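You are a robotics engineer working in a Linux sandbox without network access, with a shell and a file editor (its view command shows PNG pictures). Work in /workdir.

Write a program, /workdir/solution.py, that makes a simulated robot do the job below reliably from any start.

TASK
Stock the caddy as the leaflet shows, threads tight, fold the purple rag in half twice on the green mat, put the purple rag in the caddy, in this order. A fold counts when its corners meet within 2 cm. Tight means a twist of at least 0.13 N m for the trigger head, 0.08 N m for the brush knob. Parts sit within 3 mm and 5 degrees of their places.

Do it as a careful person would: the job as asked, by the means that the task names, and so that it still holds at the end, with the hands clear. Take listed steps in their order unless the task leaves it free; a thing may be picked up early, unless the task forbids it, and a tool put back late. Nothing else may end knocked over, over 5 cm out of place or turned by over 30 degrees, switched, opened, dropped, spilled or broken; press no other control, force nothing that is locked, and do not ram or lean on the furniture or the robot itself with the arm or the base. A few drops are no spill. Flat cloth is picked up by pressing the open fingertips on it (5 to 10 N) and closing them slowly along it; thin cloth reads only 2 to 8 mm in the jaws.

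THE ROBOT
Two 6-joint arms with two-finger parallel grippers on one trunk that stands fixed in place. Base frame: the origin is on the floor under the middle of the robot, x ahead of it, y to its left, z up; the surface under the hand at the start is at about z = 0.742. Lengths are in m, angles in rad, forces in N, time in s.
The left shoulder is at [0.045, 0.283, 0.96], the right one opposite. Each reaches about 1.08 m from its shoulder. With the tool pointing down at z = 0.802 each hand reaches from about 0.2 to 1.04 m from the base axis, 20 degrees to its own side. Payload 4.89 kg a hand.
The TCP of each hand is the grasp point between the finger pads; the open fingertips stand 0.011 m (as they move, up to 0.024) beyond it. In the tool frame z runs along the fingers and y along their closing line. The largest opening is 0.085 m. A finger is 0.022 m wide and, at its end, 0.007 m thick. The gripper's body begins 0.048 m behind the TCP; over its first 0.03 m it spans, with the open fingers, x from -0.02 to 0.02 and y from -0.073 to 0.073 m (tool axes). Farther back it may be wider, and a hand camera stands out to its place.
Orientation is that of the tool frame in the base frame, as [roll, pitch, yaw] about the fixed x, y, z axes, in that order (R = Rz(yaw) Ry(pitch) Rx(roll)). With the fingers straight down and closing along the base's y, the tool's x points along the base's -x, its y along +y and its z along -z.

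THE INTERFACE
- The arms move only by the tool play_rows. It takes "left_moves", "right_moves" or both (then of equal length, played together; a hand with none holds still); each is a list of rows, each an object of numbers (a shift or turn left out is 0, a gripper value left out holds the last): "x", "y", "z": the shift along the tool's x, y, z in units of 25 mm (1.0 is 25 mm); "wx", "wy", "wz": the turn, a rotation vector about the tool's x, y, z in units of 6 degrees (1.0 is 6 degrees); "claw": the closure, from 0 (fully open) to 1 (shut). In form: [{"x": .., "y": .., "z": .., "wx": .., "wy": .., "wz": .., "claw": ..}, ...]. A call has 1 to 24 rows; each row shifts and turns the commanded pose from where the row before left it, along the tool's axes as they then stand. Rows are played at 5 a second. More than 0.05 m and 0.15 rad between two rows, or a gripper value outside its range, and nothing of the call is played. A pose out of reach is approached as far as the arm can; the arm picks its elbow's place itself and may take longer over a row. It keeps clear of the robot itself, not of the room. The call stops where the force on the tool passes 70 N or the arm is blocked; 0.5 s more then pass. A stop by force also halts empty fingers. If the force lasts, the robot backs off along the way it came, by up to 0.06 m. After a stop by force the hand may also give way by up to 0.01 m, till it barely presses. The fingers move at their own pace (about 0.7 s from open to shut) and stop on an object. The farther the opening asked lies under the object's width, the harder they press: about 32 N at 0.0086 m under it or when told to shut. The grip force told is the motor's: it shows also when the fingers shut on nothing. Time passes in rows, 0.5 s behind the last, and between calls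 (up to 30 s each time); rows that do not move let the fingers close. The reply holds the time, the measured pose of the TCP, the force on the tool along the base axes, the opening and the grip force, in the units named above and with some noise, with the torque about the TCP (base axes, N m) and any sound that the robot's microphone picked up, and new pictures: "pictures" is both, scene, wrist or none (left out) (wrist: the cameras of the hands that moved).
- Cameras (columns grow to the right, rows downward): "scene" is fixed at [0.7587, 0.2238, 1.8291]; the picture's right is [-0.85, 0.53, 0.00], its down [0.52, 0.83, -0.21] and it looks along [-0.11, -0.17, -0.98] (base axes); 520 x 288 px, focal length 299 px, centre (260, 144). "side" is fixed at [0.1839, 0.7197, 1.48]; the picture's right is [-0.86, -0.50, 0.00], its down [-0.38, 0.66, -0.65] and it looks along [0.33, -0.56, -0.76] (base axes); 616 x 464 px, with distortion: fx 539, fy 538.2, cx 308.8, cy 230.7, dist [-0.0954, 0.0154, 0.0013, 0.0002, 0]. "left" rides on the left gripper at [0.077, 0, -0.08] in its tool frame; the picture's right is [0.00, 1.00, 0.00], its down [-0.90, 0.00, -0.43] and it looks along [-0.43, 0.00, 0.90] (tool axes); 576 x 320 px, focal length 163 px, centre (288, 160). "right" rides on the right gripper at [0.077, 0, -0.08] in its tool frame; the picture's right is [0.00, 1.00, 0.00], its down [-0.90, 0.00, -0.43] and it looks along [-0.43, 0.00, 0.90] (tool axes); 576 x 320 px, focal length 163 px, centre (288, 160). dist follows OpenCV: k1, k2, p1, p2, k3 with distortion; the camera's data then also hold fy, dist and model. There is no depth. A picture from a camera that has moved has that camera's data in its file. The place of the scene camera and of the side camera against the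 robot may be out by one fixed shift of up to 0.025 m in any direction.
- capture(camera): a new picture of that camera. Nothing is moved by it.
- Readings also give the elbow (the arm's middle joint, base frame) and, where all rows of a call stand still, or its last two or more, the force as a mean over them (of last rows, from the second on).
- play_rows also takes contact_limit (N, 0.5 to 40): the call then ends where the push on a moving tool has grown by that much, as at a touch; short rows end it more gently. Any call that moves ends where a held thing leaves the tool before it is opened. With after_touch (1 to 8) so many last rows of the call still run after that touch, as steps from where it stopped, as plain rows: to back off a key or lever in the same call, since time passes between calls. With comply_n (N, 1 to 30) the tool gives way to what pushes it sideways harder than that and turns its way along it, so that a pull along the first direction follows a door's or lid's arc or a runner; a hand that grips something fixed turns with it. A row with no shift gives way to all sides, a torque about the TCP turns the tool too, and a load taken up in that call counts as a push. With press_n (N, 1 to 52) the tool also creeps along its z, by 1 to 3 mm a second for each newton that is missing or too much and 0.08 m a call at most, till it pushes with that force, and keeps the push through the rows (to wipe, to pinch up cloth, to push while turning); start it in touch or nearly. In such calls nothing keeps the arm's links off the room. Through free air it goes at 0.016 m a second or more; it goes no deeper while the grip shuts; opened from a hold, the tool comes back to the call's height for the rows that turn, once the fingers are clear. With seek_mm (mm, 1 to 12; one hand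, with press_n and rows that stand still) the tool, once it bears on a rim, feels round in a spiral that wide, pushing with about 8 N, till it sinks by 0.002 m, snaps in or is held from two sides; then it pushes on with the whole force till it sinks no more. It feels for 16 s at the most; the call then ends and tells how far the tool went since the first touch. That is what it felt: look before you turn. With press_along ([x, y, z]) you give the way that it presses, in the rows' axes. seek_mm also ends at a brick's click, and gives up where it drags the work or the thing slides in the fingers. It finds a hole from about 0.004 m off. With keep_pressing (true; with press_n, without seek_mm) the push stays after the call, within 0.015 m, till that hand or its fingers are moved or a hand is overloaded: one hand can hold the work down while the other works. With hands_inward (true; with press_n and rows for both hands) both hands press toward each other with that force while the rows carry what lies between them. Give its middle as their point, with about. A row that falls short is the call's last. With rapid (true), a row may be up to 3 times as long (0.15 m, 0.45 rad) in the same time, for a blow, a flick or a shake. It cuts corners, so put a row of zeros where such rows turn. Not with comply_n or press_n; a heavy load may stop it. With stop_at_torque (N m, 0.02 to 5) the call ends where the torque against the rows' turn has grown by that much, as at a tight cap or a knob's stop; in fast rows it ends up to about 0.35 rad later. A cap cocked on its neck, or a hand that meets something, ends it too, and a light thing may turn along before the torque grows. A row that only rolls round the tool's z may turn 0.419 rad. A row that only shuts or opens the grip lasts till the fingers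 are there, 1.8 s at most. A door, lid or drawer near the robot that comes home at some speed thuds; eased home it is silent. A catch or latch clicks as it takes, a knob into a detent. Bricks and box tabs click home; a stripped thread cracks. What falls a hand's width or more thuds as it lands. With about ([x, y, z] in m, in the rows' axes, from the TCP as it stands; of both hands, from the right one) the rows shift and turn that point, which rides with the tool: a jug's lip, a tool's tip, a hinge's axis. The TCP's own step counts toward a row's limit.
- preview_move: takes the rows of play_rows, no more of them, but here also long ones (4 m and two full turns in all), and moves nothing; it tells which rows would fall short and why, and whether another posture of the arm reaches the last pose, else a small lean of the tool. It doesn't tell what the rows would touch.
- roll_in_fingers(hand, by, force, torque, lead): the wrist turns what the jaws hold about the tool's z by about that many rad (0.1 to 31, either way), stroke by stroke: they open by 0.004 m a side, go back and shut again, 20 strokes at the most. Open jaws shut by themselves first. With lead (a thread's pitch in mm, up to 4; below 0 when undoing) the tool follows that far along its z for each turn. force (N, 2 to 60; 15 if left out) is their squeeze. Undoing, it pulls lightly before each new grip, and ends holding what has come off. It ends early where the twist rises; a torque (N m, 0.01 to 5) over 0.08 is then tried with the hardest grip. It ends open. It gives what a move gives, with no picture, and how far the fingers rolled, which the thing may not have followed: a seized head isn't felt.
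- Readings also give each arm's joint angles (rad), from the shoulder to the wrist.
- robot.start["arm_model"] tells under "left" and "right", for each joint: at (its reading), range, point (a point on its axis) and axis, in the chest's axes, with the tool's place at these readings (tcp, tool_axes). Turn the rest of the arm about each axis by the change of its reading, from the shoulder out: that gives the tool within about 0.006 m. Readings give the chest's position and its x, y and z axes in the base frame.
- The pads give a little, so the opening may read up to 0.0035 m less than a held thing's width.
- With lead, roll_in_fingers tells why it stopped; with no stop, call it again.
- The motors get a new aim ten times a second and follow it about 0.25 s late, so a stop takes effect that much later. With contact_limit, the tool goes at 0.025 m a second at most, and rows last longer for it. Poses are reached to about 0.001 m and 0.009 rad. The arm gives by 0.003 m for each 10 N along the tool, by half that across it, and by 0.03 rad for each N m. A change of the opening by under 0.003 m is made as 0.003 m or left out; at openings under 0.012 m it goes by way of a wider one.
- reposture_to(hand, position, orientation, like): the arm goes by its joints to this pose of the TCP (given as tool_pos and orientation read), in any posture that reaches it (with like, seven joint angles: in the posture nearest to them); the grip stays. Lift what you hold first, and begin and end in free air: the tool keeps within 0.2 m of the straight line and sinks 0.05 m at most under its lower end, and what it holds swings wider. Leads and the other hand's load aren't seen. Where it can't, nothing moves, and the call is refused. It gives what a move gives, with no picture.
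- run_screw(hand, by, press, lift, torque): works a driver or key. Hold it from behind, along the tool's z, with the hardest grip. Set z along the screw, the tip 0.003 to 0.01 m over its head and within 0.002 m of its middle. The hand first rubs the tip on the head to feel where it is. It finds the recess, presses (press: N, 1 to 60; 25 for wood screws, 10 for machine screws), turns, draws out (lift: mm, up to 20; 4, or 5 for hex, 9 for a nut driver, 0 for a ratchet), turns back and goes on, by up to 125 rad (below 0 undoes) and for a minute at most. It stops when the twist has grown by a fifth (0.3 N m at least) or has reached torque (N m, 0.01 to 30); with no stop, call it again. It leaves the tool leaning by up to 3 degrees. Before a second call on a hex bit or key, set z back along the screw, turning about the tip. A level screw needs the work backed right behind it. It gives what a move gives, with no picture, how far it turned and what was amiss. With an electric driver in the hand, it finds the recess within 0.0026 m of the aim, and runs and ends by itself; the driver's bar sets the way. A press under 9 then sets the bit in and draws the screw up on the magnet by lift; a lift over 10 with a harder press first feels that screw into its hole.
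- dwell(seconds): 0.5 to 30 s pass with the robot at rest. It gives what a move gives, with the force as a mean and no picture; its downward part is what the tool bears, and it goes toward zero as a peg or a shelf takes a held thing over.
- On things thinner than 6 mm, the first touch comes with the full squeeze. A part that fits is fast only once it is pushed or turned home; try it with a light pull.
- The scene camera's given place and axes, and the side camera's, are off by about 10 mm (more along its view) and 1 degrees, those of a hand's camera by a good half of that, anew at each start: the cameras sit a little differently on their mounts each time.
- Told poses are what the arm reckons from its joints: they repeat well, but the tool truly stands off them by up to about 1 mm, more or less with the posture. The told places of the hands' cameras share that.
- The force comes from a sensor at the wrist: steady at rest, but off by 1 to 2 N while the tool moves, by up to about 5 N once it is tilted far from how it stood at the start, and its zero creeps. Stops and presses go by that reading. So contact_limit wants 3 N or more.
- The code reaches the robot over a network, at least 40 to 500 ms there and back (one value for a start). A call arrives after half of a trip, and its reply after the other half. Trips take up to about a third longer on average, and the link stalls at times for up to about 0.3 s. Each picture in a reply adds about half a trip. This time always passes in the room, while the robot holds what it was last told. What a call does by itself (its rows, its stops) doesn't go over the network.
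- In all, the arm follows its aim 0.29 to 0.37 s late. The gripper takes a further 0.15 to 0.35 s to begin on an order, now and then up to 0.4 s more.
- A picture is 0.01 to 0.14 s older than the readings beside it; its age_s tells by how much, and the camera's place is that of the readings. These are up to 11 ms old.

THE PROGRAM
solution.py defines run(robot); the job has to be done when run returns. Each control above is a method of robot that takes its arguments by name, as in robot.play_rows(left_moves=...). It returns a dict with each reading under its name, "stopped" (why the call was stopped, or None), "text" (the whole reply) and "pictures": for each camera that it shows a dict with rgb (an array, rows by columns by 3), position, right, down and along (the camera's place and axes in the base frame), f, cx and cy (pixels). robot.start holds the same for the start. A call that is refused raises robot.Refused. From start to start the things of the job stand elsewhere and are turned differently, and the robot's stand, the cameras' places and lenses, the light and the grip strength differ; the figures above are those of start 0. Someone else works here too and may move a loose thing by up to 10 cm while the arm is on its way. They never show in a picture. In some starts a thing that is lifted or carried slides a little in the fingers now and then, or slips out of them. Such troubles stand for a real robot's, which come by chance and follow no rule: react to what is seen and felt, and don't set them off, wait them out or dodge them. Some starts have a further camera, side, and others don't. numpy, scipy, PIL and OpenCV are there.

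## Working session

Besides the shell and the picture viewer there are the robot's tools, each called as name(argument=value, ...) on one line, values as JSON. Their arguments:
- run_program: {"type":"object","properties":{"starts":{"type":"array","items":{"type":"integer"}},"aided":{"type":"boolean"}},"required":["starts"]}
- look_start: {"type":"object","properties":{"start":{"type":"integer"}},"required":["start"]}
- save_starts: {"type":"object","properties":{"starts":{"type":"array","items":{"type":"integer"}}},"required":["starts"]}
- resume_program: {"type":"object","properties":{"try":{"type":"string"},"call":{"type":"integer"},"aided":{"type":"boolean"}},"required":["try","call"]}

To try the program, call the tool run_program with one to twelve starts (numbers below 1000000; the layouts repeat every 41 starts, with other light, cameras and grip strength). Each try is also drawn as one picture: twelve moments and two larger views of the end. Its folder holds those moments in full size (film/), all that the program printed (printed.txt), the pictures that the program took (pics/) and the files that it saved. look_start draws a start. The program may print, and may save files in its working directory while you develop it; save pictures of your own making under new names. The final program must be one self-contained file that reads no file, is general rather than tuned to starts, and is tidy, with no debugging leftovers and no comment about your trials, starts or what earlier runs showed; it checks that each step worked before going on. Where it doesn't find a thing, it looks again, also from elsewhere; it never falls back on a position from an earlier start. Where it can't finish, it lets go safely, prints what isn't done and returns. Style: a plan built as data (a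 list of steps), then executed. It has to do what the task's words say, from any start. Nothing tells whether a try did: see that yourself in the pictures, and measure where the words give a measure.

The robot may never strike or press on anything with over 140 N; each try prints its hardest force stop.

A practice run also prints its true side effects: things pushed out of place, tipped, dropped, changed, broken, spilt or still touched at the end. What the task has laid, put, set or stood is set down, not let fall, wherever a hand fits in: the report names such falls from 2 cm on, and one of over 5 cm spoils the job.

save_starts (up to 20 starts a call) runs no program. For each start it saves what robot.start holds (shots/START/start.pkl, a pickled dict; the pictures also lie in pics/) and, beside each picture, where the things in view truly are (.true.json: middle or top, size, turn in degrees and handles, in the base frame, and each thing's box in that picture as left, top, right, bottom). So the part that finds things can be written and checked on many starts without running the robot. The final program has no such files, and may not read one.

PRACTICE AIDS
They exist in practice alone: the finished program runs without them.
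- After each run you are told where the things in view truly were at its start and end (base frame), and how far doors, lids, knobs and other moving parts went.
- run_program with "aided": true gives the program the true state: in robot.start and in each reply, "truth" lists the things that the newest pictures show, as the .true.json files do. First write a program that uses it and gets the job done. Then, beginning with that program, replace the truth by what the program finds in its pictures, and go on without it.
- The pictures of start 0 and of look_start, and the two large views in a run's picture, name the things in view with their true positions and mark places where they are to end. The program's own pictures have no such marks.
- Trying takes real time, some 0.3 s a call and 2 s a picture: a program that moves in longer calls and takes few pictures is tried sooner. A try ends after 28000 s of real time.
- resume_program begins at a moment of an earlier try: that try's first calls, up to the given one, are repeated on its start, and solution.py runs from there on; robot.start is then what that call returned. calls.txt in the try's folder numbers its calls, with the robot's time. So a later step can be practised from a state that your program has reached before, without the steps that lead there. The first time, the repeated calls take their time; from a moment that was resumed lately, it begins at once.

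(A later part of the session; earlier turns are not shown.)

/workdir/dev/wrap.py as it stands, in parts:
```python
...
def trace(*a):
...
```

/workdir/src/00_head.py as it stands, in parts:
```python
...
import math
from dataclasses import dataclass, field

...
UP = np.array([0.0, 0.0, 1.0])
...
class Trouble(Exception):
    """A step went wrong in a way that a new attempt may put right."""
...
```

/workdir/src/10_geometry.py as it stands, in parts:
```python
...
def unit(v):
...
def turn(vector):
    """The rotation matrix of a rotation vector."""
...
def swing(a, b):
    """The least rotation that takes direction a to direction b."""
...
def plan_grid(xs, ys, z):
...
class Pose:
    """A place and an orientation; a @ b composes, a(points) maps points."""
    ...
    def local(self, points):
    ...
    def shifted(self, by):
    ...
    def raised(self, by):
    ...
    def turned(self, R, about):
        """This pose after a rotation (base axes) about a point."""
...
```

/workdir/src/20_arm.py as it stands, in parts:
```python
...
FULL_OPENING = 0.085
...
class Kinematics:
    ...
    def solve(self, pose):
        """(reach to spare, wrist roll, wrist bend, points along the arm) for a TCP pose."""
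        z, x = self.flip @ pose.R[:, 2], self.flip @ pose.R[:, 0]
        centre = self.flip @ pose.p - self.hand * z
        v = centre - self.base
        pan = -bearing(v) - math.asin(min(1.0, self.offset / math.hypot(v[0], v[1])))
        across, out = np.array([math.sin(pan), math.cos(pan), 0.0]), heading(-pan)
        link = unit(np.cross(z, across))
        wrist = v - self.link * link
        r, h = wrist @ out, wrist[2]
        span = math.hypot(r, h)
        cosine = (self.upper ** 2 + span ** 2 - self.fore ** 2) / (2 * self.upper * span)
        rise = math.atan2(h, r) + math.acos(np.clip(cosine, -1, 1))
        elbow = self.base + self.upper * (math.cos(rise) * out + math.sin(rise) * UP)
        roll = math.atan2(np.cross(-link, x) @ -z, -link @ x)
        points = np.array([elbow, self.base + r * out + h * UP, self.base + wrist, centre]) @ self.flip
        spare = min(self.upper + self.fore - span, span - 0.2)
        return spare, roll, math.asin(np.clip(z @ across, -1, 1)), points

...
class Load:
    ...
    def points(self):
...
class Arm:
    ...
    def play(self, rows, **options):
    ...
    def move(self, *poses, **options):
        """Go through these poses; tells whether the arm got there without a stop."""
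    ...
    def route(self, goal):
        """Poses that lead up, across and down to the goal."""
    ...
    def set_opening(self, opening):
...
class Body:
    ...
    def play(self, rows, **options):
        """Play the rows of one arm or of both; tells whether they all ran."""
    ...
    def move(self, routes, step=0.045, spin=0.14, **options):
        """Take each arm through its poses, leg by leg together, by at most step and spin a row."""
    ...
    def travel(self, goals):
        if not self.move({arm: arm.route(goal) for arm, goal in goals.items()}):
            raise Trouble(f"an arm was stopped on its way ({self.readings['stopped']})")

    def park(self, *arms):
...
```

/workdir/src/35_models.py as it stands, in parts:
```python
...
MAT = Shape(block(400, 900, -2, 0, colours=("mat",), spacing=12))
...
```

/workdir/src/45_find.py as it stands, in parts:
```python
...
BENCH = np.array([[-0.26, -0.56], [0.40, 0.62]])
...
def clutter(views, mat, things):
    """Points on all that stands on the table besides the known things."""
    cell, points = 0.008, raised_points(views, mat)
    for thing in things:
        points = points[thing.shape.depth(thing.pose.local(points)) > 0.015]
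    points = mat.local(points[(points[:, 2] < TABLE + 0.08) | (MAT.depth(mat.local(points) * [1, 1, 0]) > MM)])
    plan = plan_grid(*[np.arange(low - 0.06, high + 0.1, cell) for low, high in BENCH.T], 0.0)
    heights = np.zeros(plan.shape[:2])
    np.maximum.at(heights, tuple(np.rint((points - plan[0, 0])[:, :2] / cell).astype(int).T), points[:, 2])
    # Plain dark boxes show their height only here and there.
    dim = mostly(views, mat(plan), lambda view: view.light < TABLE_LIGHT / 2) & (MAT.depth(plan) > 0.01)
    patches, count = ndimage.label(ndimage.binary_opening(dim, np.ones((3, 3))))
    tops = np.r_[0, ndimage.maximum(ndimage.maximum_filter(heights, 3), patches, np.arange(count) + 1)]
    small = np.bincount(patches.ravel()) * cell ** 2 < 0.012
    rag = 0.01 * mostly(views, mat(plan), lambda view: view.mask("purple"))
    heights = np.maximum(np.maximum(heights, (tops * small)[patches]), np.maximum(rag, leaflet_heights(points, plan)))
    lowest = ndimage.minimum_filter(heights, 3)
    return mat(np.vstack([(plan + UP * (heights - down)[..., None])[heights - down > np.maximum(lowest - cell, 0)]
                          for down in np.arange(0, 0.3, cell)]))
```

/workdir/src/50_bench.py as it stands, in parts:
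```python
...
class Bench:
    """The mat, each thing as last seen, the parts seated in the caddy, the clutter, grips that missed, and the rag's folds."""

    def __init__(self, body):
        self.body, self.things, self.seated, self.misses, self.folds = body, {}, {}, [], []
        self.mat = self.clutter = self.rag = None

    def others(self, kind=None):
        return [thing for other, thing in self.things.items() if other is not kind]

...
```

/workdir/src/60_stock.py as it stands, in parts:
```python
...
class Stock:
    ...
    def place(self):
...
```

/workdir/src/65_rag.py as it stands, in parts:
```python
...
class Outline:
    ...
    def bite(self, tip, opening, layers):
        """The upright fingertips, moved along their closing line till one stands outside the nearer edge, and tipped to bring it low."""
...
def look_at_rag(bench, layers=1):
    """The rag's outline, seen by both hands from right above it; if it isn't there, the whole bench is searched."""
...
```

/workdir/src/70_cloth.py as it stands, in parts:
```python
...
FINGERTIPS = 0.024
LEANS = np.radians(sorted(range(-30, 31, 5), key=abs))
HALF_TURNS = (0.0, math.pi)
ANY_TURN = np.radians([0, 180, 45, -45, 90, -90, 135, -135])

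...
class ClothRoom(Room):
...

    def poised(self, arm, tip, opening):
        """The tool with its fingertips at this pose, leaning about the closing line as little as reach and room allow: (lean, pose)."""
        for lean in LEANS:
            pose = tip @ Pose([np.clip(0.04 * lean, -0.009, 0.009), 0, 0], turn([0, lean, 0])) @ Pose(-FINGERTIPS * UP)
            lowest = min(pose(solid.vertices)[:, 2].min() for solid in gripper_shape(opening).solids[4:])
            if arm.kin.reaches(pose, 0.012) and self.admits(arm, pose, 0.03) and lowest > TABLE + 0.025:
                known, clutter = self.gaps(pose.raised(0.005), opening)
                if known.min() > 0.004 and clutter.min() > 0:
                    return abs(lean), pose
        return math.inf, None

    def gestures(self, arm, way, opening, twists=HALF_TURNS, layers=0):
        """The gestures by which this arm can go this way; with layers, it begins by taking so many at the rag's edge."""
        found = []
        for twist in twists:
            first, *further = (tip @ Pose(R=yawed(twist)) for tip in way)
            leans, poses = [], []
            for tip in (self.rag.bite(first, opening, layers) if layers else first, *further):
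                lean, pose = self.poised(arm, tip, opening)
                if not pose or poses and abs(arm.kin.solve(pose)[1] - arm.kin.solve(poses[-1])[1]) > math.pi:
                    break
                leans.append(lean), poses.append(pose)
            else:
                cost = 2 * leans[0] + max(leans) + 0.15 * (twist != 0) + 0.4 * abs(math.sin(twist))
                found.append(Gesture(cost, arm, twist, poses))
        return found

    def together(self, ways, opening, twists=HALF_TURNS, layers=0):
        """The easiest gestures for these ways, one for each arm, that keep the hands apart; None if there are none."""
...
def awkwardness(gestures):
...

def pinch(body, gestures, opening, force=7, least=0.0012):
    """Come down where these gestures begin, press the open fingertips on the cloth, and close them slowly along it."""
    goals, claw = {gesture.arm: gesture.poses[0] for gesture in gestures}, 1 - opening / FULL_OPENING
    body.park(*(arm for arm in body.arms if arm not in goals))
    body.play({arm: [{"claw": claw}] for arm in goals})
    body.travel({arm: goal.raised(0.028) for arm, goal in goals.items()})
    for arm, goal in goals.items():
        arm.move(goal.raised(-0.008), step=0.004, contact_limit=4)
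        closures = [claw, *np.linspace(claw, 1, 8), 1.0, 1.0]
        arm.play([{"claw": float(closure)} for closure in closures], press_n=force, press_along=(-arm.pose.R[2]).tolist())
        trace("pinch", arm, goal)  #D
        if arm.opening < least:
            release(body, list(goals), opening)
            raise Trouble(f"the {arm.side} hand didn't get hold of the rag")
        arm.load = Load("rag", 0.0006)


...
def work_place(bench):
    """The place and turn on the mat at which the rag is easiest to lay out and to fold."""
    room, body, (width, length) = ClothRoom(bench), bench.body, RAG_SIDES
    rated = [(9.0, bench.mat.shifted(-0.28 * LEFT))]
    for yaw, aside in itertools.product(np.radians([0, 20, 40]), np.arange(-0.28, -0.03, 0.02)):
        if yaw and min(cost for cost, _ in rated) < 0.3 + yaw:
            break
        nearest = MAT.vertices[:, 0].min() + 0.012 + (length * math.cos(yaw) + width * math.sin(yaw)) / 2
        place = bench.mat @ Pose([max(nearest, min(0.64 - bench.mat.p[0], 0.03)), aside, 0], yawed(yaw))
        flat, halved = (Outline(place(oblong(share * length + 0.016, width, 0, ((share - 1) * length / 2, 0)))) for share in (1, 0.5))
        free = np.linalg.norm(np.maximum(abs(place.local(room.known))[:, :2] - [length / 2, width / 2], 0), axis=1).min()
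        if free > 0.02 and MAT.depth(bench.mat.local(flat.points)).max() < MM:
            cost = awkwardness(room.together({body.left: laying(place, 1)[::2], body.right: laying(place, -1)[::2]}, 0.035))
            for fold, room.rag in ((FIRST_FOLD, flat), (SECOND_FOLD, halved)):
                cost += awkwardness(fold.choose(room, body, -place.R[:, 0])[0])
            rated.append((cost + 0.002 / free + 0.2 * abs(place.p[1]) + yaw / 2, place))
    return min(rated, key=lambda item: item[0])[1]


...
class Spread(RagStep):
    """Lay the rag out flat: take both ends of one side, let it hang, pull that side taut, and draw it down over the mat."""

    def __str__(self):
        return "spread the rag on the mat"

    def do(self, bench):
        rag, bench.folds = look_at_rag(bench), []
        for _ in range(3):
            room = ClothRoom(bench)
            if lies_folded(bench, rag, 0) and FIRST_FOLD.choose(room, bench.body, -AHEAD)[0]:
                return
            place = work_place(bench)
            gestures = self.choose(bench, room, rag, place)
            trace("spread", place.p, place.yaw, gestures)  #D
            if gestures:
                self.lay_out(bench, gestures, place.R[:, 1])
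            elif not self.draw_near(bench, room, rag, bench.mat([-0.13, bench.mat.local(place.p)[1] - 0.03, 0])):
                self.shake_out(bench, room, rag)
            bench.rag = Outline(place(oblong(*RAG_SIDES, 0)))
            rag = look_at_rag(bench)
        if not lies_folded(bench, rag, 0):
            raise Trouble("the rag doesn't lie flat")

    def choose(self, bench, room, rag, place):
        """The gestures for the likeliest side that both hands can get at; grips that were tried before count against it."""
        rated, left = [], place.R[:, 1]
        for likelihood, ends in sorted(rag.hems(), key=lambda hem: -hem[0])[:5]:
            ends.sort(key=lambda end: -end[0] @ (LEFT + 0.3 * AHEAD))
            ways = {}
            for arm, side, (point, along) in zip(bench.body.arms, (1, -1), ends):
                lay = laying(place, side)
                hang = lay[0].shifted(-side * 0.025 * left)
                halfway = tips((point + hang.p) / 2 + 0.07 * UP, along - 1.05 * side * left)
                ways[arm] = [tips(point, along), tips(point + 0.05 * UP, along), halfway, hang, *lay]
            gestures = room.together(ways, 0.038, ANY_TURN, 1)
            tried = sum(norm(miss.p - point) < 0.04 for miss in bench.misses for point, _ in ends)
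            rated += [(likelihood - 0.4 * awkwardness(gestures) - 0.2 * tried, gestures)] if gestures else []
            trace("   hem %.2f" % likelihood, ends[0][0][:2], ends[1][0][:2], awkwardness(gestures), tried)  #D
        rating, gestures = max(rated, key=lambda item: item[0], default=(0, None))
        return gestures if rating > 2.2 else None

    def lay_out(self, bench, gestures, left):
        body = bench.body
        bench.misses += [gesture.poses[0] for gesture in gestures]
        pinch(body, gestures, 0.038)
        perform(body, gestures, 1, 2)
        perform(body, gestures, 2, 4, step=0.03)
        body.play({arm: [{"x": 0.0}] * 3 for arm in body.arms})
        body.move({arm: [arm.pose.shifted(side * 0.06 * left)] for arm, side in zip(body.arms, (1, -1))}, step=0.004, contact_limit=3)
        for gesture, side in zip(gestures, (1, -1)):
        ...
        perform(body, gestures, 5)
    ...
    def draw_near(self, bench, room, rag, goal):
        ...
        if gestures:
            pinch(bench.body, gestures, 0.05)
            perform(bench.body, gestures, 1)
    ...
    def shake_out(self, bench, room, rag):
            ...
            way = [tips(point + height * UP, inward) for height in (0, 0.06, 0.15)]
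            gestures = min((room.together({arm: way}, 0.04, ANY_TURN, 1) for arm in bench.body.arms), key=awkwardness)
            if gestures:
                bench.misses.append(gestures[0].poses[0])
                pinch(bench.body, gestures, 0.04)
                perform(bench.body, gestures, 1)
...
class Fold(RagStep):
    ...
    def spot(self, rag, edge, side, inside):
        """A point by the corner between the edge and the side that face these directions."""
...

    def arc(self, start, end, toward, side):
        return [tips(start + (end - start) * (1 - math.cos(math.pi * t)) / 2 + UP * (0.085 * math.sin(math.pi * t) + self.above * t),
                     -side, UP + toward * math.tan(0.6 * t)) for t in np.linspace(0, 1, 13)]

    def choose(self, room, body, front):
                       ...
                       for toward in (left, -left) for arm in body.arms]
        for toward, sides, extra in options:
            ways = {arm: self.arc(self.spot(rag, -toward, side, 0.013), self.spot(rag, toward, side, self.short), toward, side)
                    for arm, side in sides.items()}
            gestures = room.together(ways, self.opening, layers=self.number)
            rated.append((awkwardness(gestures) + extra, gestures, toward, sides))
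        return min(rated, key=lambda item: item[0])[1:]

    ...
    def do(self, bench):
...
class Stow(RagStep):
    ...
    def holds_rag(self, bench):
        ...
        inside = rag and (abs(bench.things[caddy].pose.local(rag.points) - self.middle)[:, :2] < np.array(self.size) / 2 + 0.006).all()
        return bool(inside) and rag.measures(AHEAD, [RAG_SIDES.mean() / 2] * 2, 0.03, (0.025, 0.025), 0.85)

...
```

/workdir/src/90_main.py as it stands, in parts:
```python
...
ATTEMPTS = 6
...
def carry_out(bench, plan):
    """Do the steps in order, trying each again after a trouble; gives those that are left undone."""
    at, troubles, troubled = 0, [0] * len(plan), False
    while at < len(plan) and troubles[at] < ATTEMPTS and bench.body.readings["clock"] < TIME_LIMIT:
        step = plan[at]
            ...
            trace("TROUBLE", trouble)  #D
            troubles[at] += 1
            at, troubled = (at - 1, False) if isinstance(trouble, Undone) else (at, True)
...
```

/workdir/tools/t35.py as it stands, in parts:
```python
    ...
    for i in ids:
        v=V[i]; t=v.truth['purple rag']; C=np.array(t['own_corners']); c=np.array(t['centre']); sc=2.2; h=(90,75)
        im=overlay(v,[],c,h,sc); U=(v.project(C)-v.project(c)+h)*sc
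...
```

View /workdir/view/a.png

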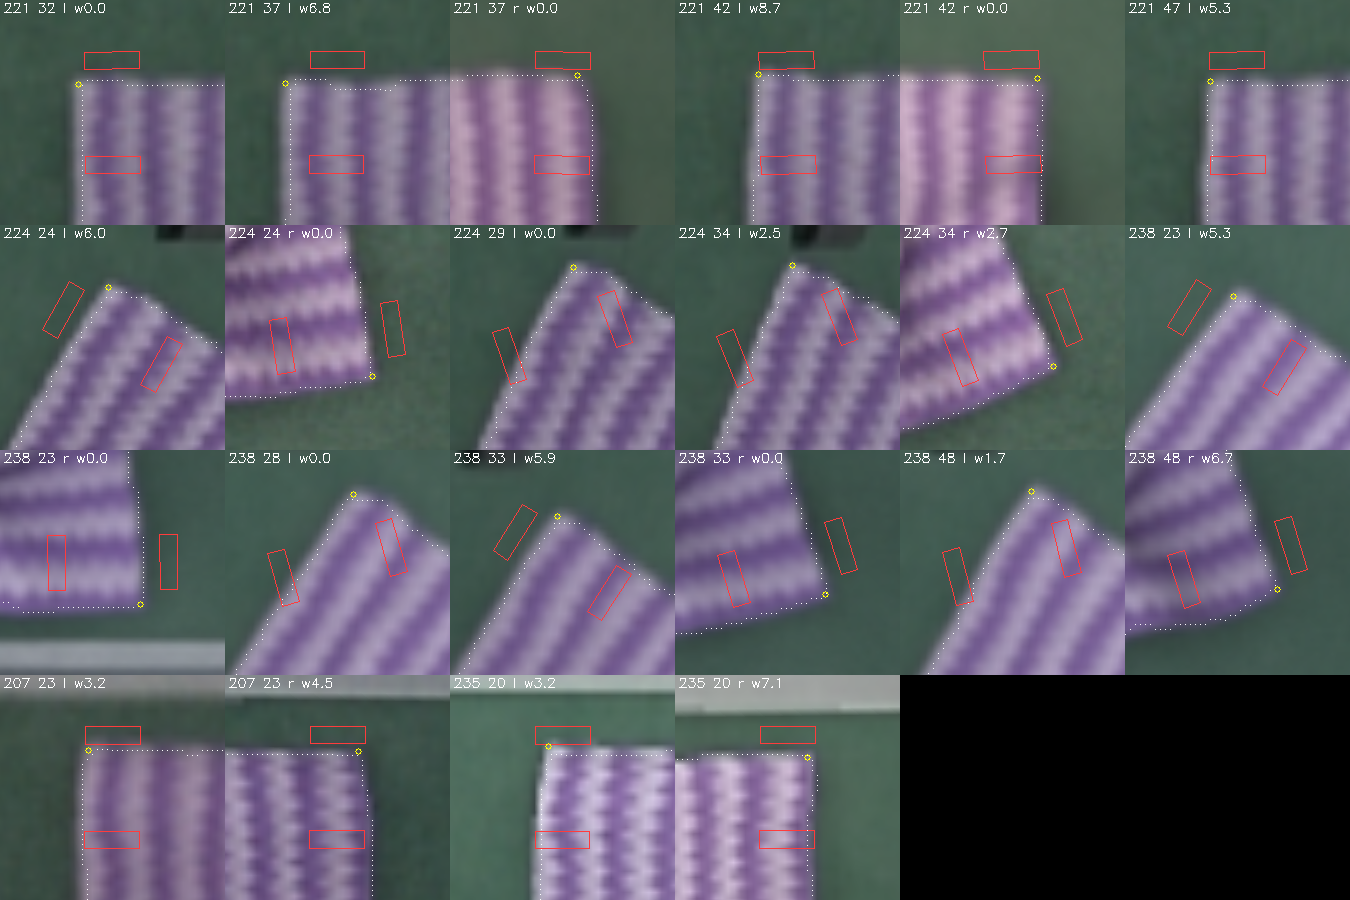

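```bash
cd /workdir; grep -h "TRIAL\|pinch" runs/028_start221/dev.txt | cut -c1-70 | tr '\n' '|'; echo; grep -h "pinch" runs/028_start*/dev.txt | awk '{print $7}' | tr '\n' ' '; echo; for s in 221 224 238 207 235 206; do echo $s $(grep "pinch" runs/027_start$s/dev.txt | sed 's/.*pinch //; s/ight//; s/eft//; s/  */ /g' | head -9| tr '\n' '|'); done; sed -n '129,133p' runs/027_start221/calls.txt;  sed -n '95,101p' runs/027_start207/calls.txt; grep "pinch" runs/027_start207/dev.txt | cut -c1-40
```

```text
 211 #68 v11   pinch right w 7.1 dz 4.8 [-1.9 -1.   8. ]| 243 #81 v15   pinch left w 5.6 dz 1.3 [-0.5 -1.3  6.3]| 255 #83 v15   pinch right w 5.6 dz 1.4 [1.4 1.9 6.8]|TRIAL l 1 C 10 7 8 5 3 8.1 1.5 1 3.7|TRIAL r 1 C 20 7 13 2 2 4.3 3.9 1 4.0|TRIAL l 0 A 10 7 13 2 0 4.3 1.3 1 4.0|TRIAL r 0 F 10 7 8 2 1 4.0 2.4 1 4.0|TRIAL l 1 G 10 11 13 4 3 3.7 1.1 1 3.7|TRIAL r 1 F 10 11 13 2 2 6.5 2.2 1 5.9|TRIAL l 0 F 10 7 8 4 0 4.0 2.2 1 4.0|TRIAL r 0 H 10 11 13 2 1 4.3 2.3 1 2.5|TRIAL l 0 D 10 7 8 2 0 7.7 4.4 1 2.8|TRIAL r 0 A 10 11 13 4 1 4.0 1.4 1 4.0|TRIAL l 1 D 20 7 13 4 3 3.7 2.9 1 3.1|TRIAL r 1 C 10 7 8 6 2 3.1 1.7 1 3.1|TRIAL l 0 B 20 7 8 2 0 0.0 3.7 1 0.0|TRIAL r 0 F 10 7 8 2 1 3.7 2.2 1 3.7|TRIAL l 0 D 10 7 13 2 0 4.7 2.2 0 4.7|TRIAL r 0 G 20 7 13 2 1 4.3 1.5 1 4.3|TRIAL l 1 D 20 11 13 3 3 4.7 2.5 1 4.7|TRIAL r 1 F 10 11 8 10 2 4.0 1.9 1 4.0| 558 #201 v29   pinch left w 7.1 dz 3.4 [0.1 0.6 7.4]| 569 #203 v29   pinch right w 8.1 dz 2.1 [2.2 0.5 7. ]|
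6.7 0.0 8.8 5.5 6.5 5.5 6.0 2.5 6.7 7.5 7.5 28.8 36.7 5.2 4.8 2.4 3.6 5.6 6.5 4.5 4.7 7.1 5.6 5.6 7.1 8.1 6.8 2.9 5.9 4.0 3.2 4.0 4.0 4.7 18.5 3.6 3.9 4.7 7.6 7.6 6.3 6.9 7.0 3.0 5.2 5.6 3.2 2.8 
221 r w 7.7 dz 4.7 [-1.5 -0.4 6.9]|l w 5.9 dz 1.3 [-0.5 -3.4 6.9]|r w 6.5 dz 1.3 [-1. 1.4 7.2]|l w 0.0 dz 1.9 [-3. -1.4 6.8]|l w 6.8 dz 2.6 [-2.4 -0.1 7.7]|r w 0.0 dz 2.0 [-1.6 0.1 6.3]|l w 8.7 dz 2.7 [-1.2 -1.7 6.5]|r w 0.0 dz 1.8 [0.9 0.6 6.6]|l w 5.3 dz 2.5 [-2. 0.2 7. ]|
224 l w 8.5 dz 7.1 [0.7 1. 7.1]|l w 6.0 dz 1.7 [-2.1 -1.5 7.3]|r w 0.0 dz 2.2 [-1.2 -1.2 7.6]|l w 0.0 dz 2.4 [-0.1 2.2 6.5]|l w 2.5 dz 2.4 [-1.1 1.1 6.8]|r w 2.7 dz 2.0 [0.3 2.9 7. ]|l w 3.5 dz 2.0 [2.9 0.8 6.1]|r w 5.5 dz 1.8 [1.5 0.9 7.2]|l w 8.0 dz 4.5 [-2.6 -0.7 7. ]|
238 r w 6.7 dz 6.2 [-0.2 0.5 8. ]|l w 5.3 dz 2.7 [ 0.8 -0.8 8.1]|r w 0.0 dz 2.1 [-1.2 0. 6. ]|l w 0.0 dz 2.9 [-1.2 1.8 6.5]|l w 5.9 dz 2.7 [-2.2 -2.1 7.2]|r w 0.0 dz 1.9 [ 0.9 -1.4 6.9]|l w 0.0 dz 2.9 [-2.5 0.6 8. ]|l w 0.0 dz 2.9 [0.8 0.7 5.5]|l w 1.7 dz 2.8 [-2.4 0.8 8. ]|
207 l w 4.7 dz 2.3 [-0.6 1.3 6.4]|r w 4.5 dz 1.9 [0.4 3.4 7.2]|l w 3.2 dz 3.6 [ 1.1 -0.9 6.3]|r w 4.5 dz 1.3 [-2.2 2. 6.9]|r w 8.5 dz 3.1 [0.5 1.7 7.4]|r w 9.2 dz 8.2 [ 0.4 -5.2 12.9]|l w 8.8 dz 10.4 [-0.6 0.2 7.4]|
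235 l w 3.7 dz 2.0 [-2.4 0.4 7.8]|r w 6.9 dz 1.9 [-1.6 0.8 7.3]|l w 3.2 dz 3.7 [-0.1 -0.1 7.7]|r w 7.1 dz 1.5 [-2.1 -0.4 7.3]|r w 7.1 dz 2.8 [-0.6 0.9 7.2]|l w 9.2 dz 7.2 [ 0.7 -3.3 13. ]|l w 9.9 dz 11.1 [-2.2 0.3 7.1]|
206 l w 6.4 dz 3.4 [-1.7 0.9 6.8]|r w 6.1 dz 3.1 [ 0.8 -1. 6.6]|l w 5.2 dz 2.3 [ 3.3 -0.4 6.3]|r w 3.5 dz 2.3 [ 1. -0.9 8.1]|l w 4.3 dz 3.4 [0. 0.8 7.8]|r w 2.9 dz 5.2 [0.2 1.5 8.8]|r w 8.1 dz 4.2 [1. 1.9 5.7]|l w 13.3 dz 7.1 [ 2.4 -4. 12.6]|
129 392.8 s play_rows
130 395.4 s play_rows
131 398.8 s play_rows
132 401.1 s play_rows
133 402.7 s play_rows
95 284.7 s play_rows
96 298.6 s play_rows
97 301.7 s play_rows
98 301.8 s capture
99 302.1 s capture
100 305.5 s play_rows
101 306.8 s play_rows
 235 #75 v19   pinch left w 4.7 dz 2.3 [
 246 #77 v19   pinch right w 4.5 dz 1.9 
 282 #94 v23   pinch left w 3.2 dz 3.6 [
 299 #96 v23   pinch right w 4.5 dz 1.3 
 340 #113 v29   pinch right w 8.5 dz 3.1
 394 #136 v37   pinch right w 9.2 dz 8.2
 484 #177 v55   pinch left w 8.8 dz 10.4
```

```bash
cd /workdir; export OMP_NUM_THREADS=1; sed -i 's/sc=2.2; h=(90,75)/sc=1.15; h=(130,110)/' tools/t35.py; python tools/t35.py 4 027_start216:23,27,31 027_start218:42,44 027_start230:17,21 027_start228:21 027_start206:18 027_start243:56 027_start224:36 027_start216:16; grep -A6 "v27 .*rag\|v31 .*rag" runs/027_start216/dev.txt | grep hem | cut -c1-100
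```

```text
 346 #103 v27    hem 3.76 [ 0.809 -0.109] [ 0.828 -0.362] 0.5235987755982988 0
 346 #103 v27    hem 3.55 [ 0.603 -0.238] [ 0.78  -0.391] 0.15000000000000005 0
 346 #103 v27    hem 2.98 [ 0.809 -0.109] [ 0.603 -0.238] 0.08726646259971647 0
 404 #122 v31    hem 4.55 [ 0.576 -0.194] [ 0.645 -0.418] 0.0 0
 404 #122 v31    hem 4.05 [ 0.802 -0.127] [ 0.782 -0.381] 0.17453292519943295 1
 404 #122 v31    hem 3.14 [ 0.802 -0.127] [ 0.576 -0.194] 0.6946421002737684 1
```

View /workdir/view/a.png

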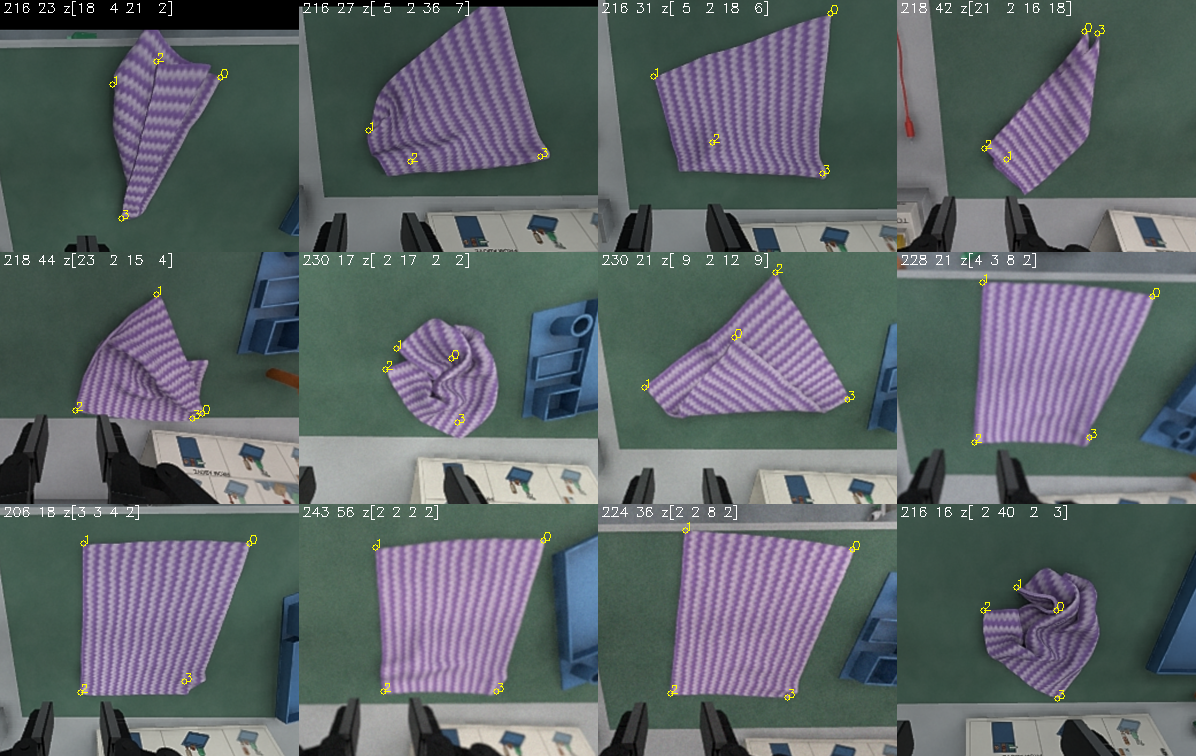

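```bash
cd /workdir; export OMP_NUM_THREADS=1; cat src/00_head.py | head -31; python - <<'E'
def edit(f,*pairs):
    s=open('src/'+f).read()
    for a,b in pairs:
        assert s.count(a)==1,(f,a,s.count(a)); s=s.replace(a,b)
    open('src/'+f,'w').write(s)
edit('70_cloth.py',
("ANY_TURN = np.radians([0, 180, 45, -45, 90, -90, 135, -135])","ANY_TURN = (*HALF_TURNS, math.pi / 2, -math.pi / 2)"),
('''    def poised(self, arm, tip, opening):
        """The tool with its fingertips at this pose, leaning about the closing line as little as reach and room allow: (lean, pose)."""
        for lean in LEANS:
            pose = tip @ Pose([np.clip(0.04 * lean, -0.009, 0.009), 0, 0], turn([0, lean, 0])) @ Pose(-FINGERTIPS * UP)
''','''    def poised(self, arm, tip, opening, earlier):
        """The tool with its fingertips at this pose, leaning about the closing line as little as reach and room allow: (lean, pose).

        Leaning fingers take the cloth with their lower corner, so the first of the earlier leans tells where they hold it.
        """
        for lean in LEANS:
            corner = np.clip(0.04 * (*earlier, lean)[0], -0.009, 0.009)
            pose = tip @ Pose(R=turn([0, lean, 0])) @ Pose([corner, 0, -FINGERTIPS])
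'''),
("return abs(lean), pose","return lean, pose"),
("lean, pose = self.poised(arm, tip, opening)","lean, pose = self.poised(arm, tip, opening, leans)"),
("cost = 2 * leans[0] + max(leans) +","cost = 2 * abs(leans[0]) + np.abs(leans).max() +"),
('''def pinch(body, gestures, opening, force=7, least=0.0012):
    """Come down where these gestures begin, press the open fingertips on the cloth, and close them slowly along it."""
''','''def gather(arm, goal, force):
    """Come down at this pose, press the open fingertips on the cloth, and close them slowly along it."""
    arm.move(goal.raised(0.024), goal.raised(-0.008), step=0.004, contact_limit=4)
    for _ in range(3):
        openings = np.linspace(arm.opening, 0, 2 + int(arm.opening / 0.0055))[1:]
        rows = [{"x": 0.0}] * 2 + [{"claw": float(1 - opening / FULL_OPENING)} for opening in (*openings, 0, 0)]
        if arm.play(rows, press_n=force, press_along=(-arm.pose.R[2]).tolist()):
            break
    trace("pinch", arm, goal)  #D


def pinch(body, gestures, opening, force=7, least=0.0012, middle=None):
    """Take the cloth where these gestures begin; given the rag's middle, fingers that miss try again farther in."""
'''),
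('''        arm.move(goal.raised(-0.008), step=0.004, contact_limit=4)
        closures = [claw, *np.linspace(claw, 1, 8), 1.0, 1.0]
        arm.play([{"claw": float(closure)} for closure in closures], press_n=force, press_along=(-arm.pose.R[2]).tolist())
        trace("pinch", arm, goal)  #D
''','''        gather(arm, goal, force)
        if arm.opening < least and middle is not None:
            inward = unit(goal.R[:, 1] * [1, 1, 0]) * np.sign(goal.local(middle)[1])
            goal = goal.turned(swing(goal.R[:, 1], unit(goal.R[:, 1] * [1, 1, 0])), goal.p).shifted(0.017 * inward)
            arm.move(arm.pose.raised(0.028), goal.raised(0.028))
            arm.set_opening(opening)
            gather(arm, goal, force + 3)
'''),
("rated.append((cost + 0.002 / free","rated.append((cost + 0.005 / free"),
("self.lay_out(bench, gestures, place.R[:, 1])","self.lay_out(bench, gestures, rag, place.R[:, 1])"),
("def lay_out(self, bench, gestures, left):","def lay_out(self, bench, gestures, rag, left):"),
("room.together(ways, 0.038, ANY_TURN, 1)","room.together(ways, self.opening, ANY_TURN, 1)"),
("pinch(body, gestures, 0.038)","pinch(body, gestures, self.opening, middle=rag.middle)"),
('''and draw it down over the mat."""
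''','''and draw it down over the mat."""
    opening = 0.045
'''),
('''            gestures = min((room.together({arm: way}, 0.04, ANY_TURN, 1) for arm in bench.body.arms), key=awkwardness)''','''            gestures = min((room.together({arm: way}, self.opening, ANY_TURN, 1) for arm in bench.body.arms), key=awkwardness)'''),
("pinch(bench.body, gestures, 0.04)","pinch(bench.body, gestures, self.opening, middle=rag.middle)"),
("pinch(bench.body, gestures, 0.05)","pinch(bench.body, gestures, 0.05, middle=rag.middle)"),
("def arc(self, start, end, toward, side):","def arc(self, start, end, toward, side, lean):"),
("math.tan(0.6 * t)","math.tan(lean * t)"),
('''        for toward, sides, extra in options:
            ways = {arm: self.arc(self.spot(rag, -toward, side, 0.013), self.spot(rag, toward, side, self.short), toward, side)
                    for arm, side in sides.items()}
            gestures = room.together(ways, self.opening, layers=self.number)
            rated.append((awkwardness(gestures) + extra, gestures, toward, sides))
''','''        for lean, (toward, sides, extra) in itertools.product((0.6, 0.45, 0.3), options):
            extra += 0.6 - lean
            if all(cost > extra for cost, *_ in rated):
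                ways = {arm: self.arc(self.spot(rag, -toward, side, 0.013), self.spot(rag, toward, side, self.short), toward, side, lean)
                        for arm, side in sides.items()}
                gestures = room.together(ways, self.opening, layers=self.number)
                rated.append((awkwardness(gestures) + extra, gestures, toward, sides))
'''),
('''    def do(self, bench):
        body, rag = bench.body, look_at_rag(bench, self.number)
''','''    def do(self, bench):
        """Fold; after a trouble the fingers take a deeper bite."""
        more = 0.007 * (bench.troubles[str(self)] % 3)
        replace(self, opening=self.opening + more, short=self.short + more).fold(bench)

    def fold(self, bench):
        body, rag = bench.body, look_at_rag(bench, self.number)
'''),
("0.03, (0.025, 0.025), 0.85)","0.03, (0.04, 0.04), 0.85)"),
)
edit('20_arm.py',("span - 0.2)","span - 0.16)"),
('''        if not self.move({arm: arm.route(goal) for arm, goal in goals.items()}):
            raise Trouble(f"an arm was stopped on its way ({self.readings['stopped']})")
''','''        """Take these arms over everything to their goals; cloth that slides off an empty hand only makes them pause."""
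        for _ in range(3):
            if self.move({arm: arm.route(goal) for arm, goal in goals.items()}):
                return
            if "the held thing left" not in self.readings["stopped"]:
                break
        raise Trouble(f"an arm was stopped on its way ({self.readings['stopped']})")
'''))
edit('45_find.py',("    plan = plan_grid(*[np.arange(low - 0.06, high + 0.1, cell) for low, high in BENCH.T], 0.0)","    points = points[points[:, 0] > MAT.vertices[:, 0].min() - 0.02]\n    plan = plan_grid(*[np.arange(low - 0.06, high + 0.1, cell) for low, high in BENCH.T], 0.0)"))
edit('50_bench.py',("        self.mat = self.clutter = self.rag = None\n","        self.mat = self.clutter = self.rag = None\n        self.troubles = Counter()\n"),("grips that missed, and the rag's folds.","grips that missed, the rag's folds and each step's troubles."))
edit('90_main.py',("at, troubles, troubled = 0, [0] * len(plan), False","at, troubled = 0, False"),("troubles[at] < ATTEMPTS","bench.troubles[str(plan[at])] < ATTEMPTS"),("troubles[at] += 1","bench.troubles[str(step)] += 1"))
edit('00_head.py',("from dataclasses import dataclass","from collections import Counter\nfrom dataclasses import dataclass, replace"))
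E
grep -n "dataclasses" src/00_head.py; time timeout 550 python tools/t29.py 5 12 13 14 16 18 19 25 33 4 11 21 23 26 9 2>&1 | cut -c1-200
```

```text
"""Stock the chair-kit caddy as its leaflet shows, then fold the rag and put it in.

The hand cameras do the seeing: they calibrate themselves on the mat and the caddy,
and every part is found by fitting its shape to the edges in several pictures.
Each grasp is planned against what was seen, and each step is checked afterwards.
"""
import functools
import itertools
import math
from dataclasses import dataclass, field

import cv2
import numpy as np
from scipy import ndimage
from scipy.spatial import ConvexHull, cKDTree
from scipy.spatial.transform import Rotation

SIDES = ("left", "right")
UP = np.array([0.0, 0.0, 1.0])
MM = 0.001
TABLE = 0.742


class Trouble(Exception):
    """A step went wrong in a way that a new attempt may put right."""


class Undone(Trouble):
    """What the step before had done no longer holds."""


11:from dataclasses import dataclass, replace, field
 5 mat 0.75 -0.11 cad 0.15  -90 place  0.00 -0.28  0 | sp NONE | f1 NONE | f2 r0/0~0 1 | st r0/0~0 r0/12~0 5s
12 mat 0.55 -0.01 cad 0.24  -75 place  0.03 -0.18  0 | sp l0/4~0 r0/4~0 | f1 l0/6~0 r0/0~1 | f2 r0/0~0 1 | st r0/0~0 r0/12~0 6s
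13 mat 0.55  0.04 cad 0.21 -174 place  0.03 -0.24  0 | sp l0/4~0 r0/4~0 | f1 l0/6~0 r0/0~0 | f2 r0/0~0 1 | st l0/0~0 l0/12~0 5s
14 mat 0.55 -0.01 cad 0.22 -102 place  0.03 -0.18  0 | sp l0/4~0 r0/4~0 | f1 l0/6~0 r0/0~1 | f2 r0/0~0 1 | st r0/0~0 r0/12~0 5s
16 mat 0.75 -0.06 cad 0.24  -90 place -0.04 -0.06  0 | sp NONE | f1 l180/0~2 r0/0~0 | f2 r0/0~0 1 | st l0/0~0 l0/12~0 6s
18 mat 0.55  0.04 cad 0.22  114 place  0.03 -0.24  0 | sp l0/4~0 r0/4~0 | f1 l0/6~0 r0/0~0 | f2 r0/0~0 1 | st l0/0~0 l0/12~0 9s
19 mat 0.75 -0.01 cad 0.22  176 place -0.04 -0.10  0 | sp NONE | f1 l180/0~2 r0/0~0 | f2 r0/0~0 -1 | st l0/0~0 l0/12~0 5s
25 mat 0.70 -0.01 cad 0.22 -167 place -0.04 -0.18  0 | sp NONE | f1 l0/6~0 r0/0~0 | f2 r0/0~0 1 | st l0/0~0 l0/12~0 5s
33 mat 0.70 -0.11 cad 0.21 -108 place -0.00 -0.18 20 | sp NONE | f1 l0/8~3 r0/6~0 | f2 r0/0~0 1 | st l0/0~0 l0/12~0 7s
 4 mat 0.65 -0.06 cad 0.21   -8 place -0.01 -0.20  0 | sp l-90/4~6 r0/4~0 | f1 l0/0~0 r0/0~0 | f2 r0/0~0 1 | st l0/0~0 l0/12~0 4s
11 mat 0.70 -0.06 cad 0.25   89 place -0.04 -0.12  0 | sp l-90/11~11 r0/4~0 | f1 l0/6~0 r0/0~0 | f2 r0/0~0 1 | st l180/0~2 l180/12~2 8s
21 mat 0.70 -0.06 cad 0.24  -97 place -0.04 -0.12  0 | sp l-90/11~11 r0/4~0 | f1 l0/6~0 r0/0~0 | f2 r0/0~0 1 | st l0/0~0 l0/12~0 6s
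23 mat 0.70 -0.06 cad 0.22 -105 place -0.04 -0.20  0 | sp l-90/11~11 r0/4~0 | f1 l0/5~3 r0/0~0 | f2 r0/0~0 1 | st r0/0~0 r0/12~0 6s
26 mat 0.65 -0.11 cad 0.24  -90 place -0.01 -0.10  0 | sp l-90/11~11 r0/4~0 | f1 l0/6~0 r0/0~0 | f2 r0/0~0 1 | st r0/0~0 r0/12~0 6s
 9 mat 0.75 -0.01 cad 0.24  -90 place -0.04 -0.12  0 | sp l-90/7~8 r0/4~0 | f1 l0/0~0 r0/0~0 | f2 r0/0~0 1 | st l0/0~0 l0/12~0 6s
real	0m47.491s
user	1m28.819s
sys	0m0.212s
```

```bash
cd /workdir; ls; wc -l src/*.py; cat build.sh; ls runs | tail -15
```

```text
__pycache__
bak
build.sh
dev
pics
runs
shots
solution.py
src
start0
tools
view
    32 src/00_head.py
    97 src/10_geometry.py
   265 src/20_arm.py
   113 src/30_shapes.py
    34 src/35_models.py
   266 src/40_vision.py
   114 src/42_kinds.py
   260 src/45_find.py
   164 src/50_bench.py
   162 src/55_planner.py
   244 src/60_stock.py
   108 src/65_rag.py
   420 src/70_cloth.py
    52 src/90_main.py
  2331 total
#!/bin/bash
# build.sh final | build.sh [extra dev files]
cd /workdir
if [ "$1" = final ]; then cat src/*.py | grep -v '#D$' > solution.py; else cat src/*.py "$@" dev/wrap.py > solution.py; fi
python -m py_compile solution.py && wc -l solution.py
027_start235
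027_start238
027_start243
028_start173
028_start177
028_start186
028_start207
028_start221
028_start246
028_start253
028_start256
028_start261
028_start266
028_start273
028_start280
```

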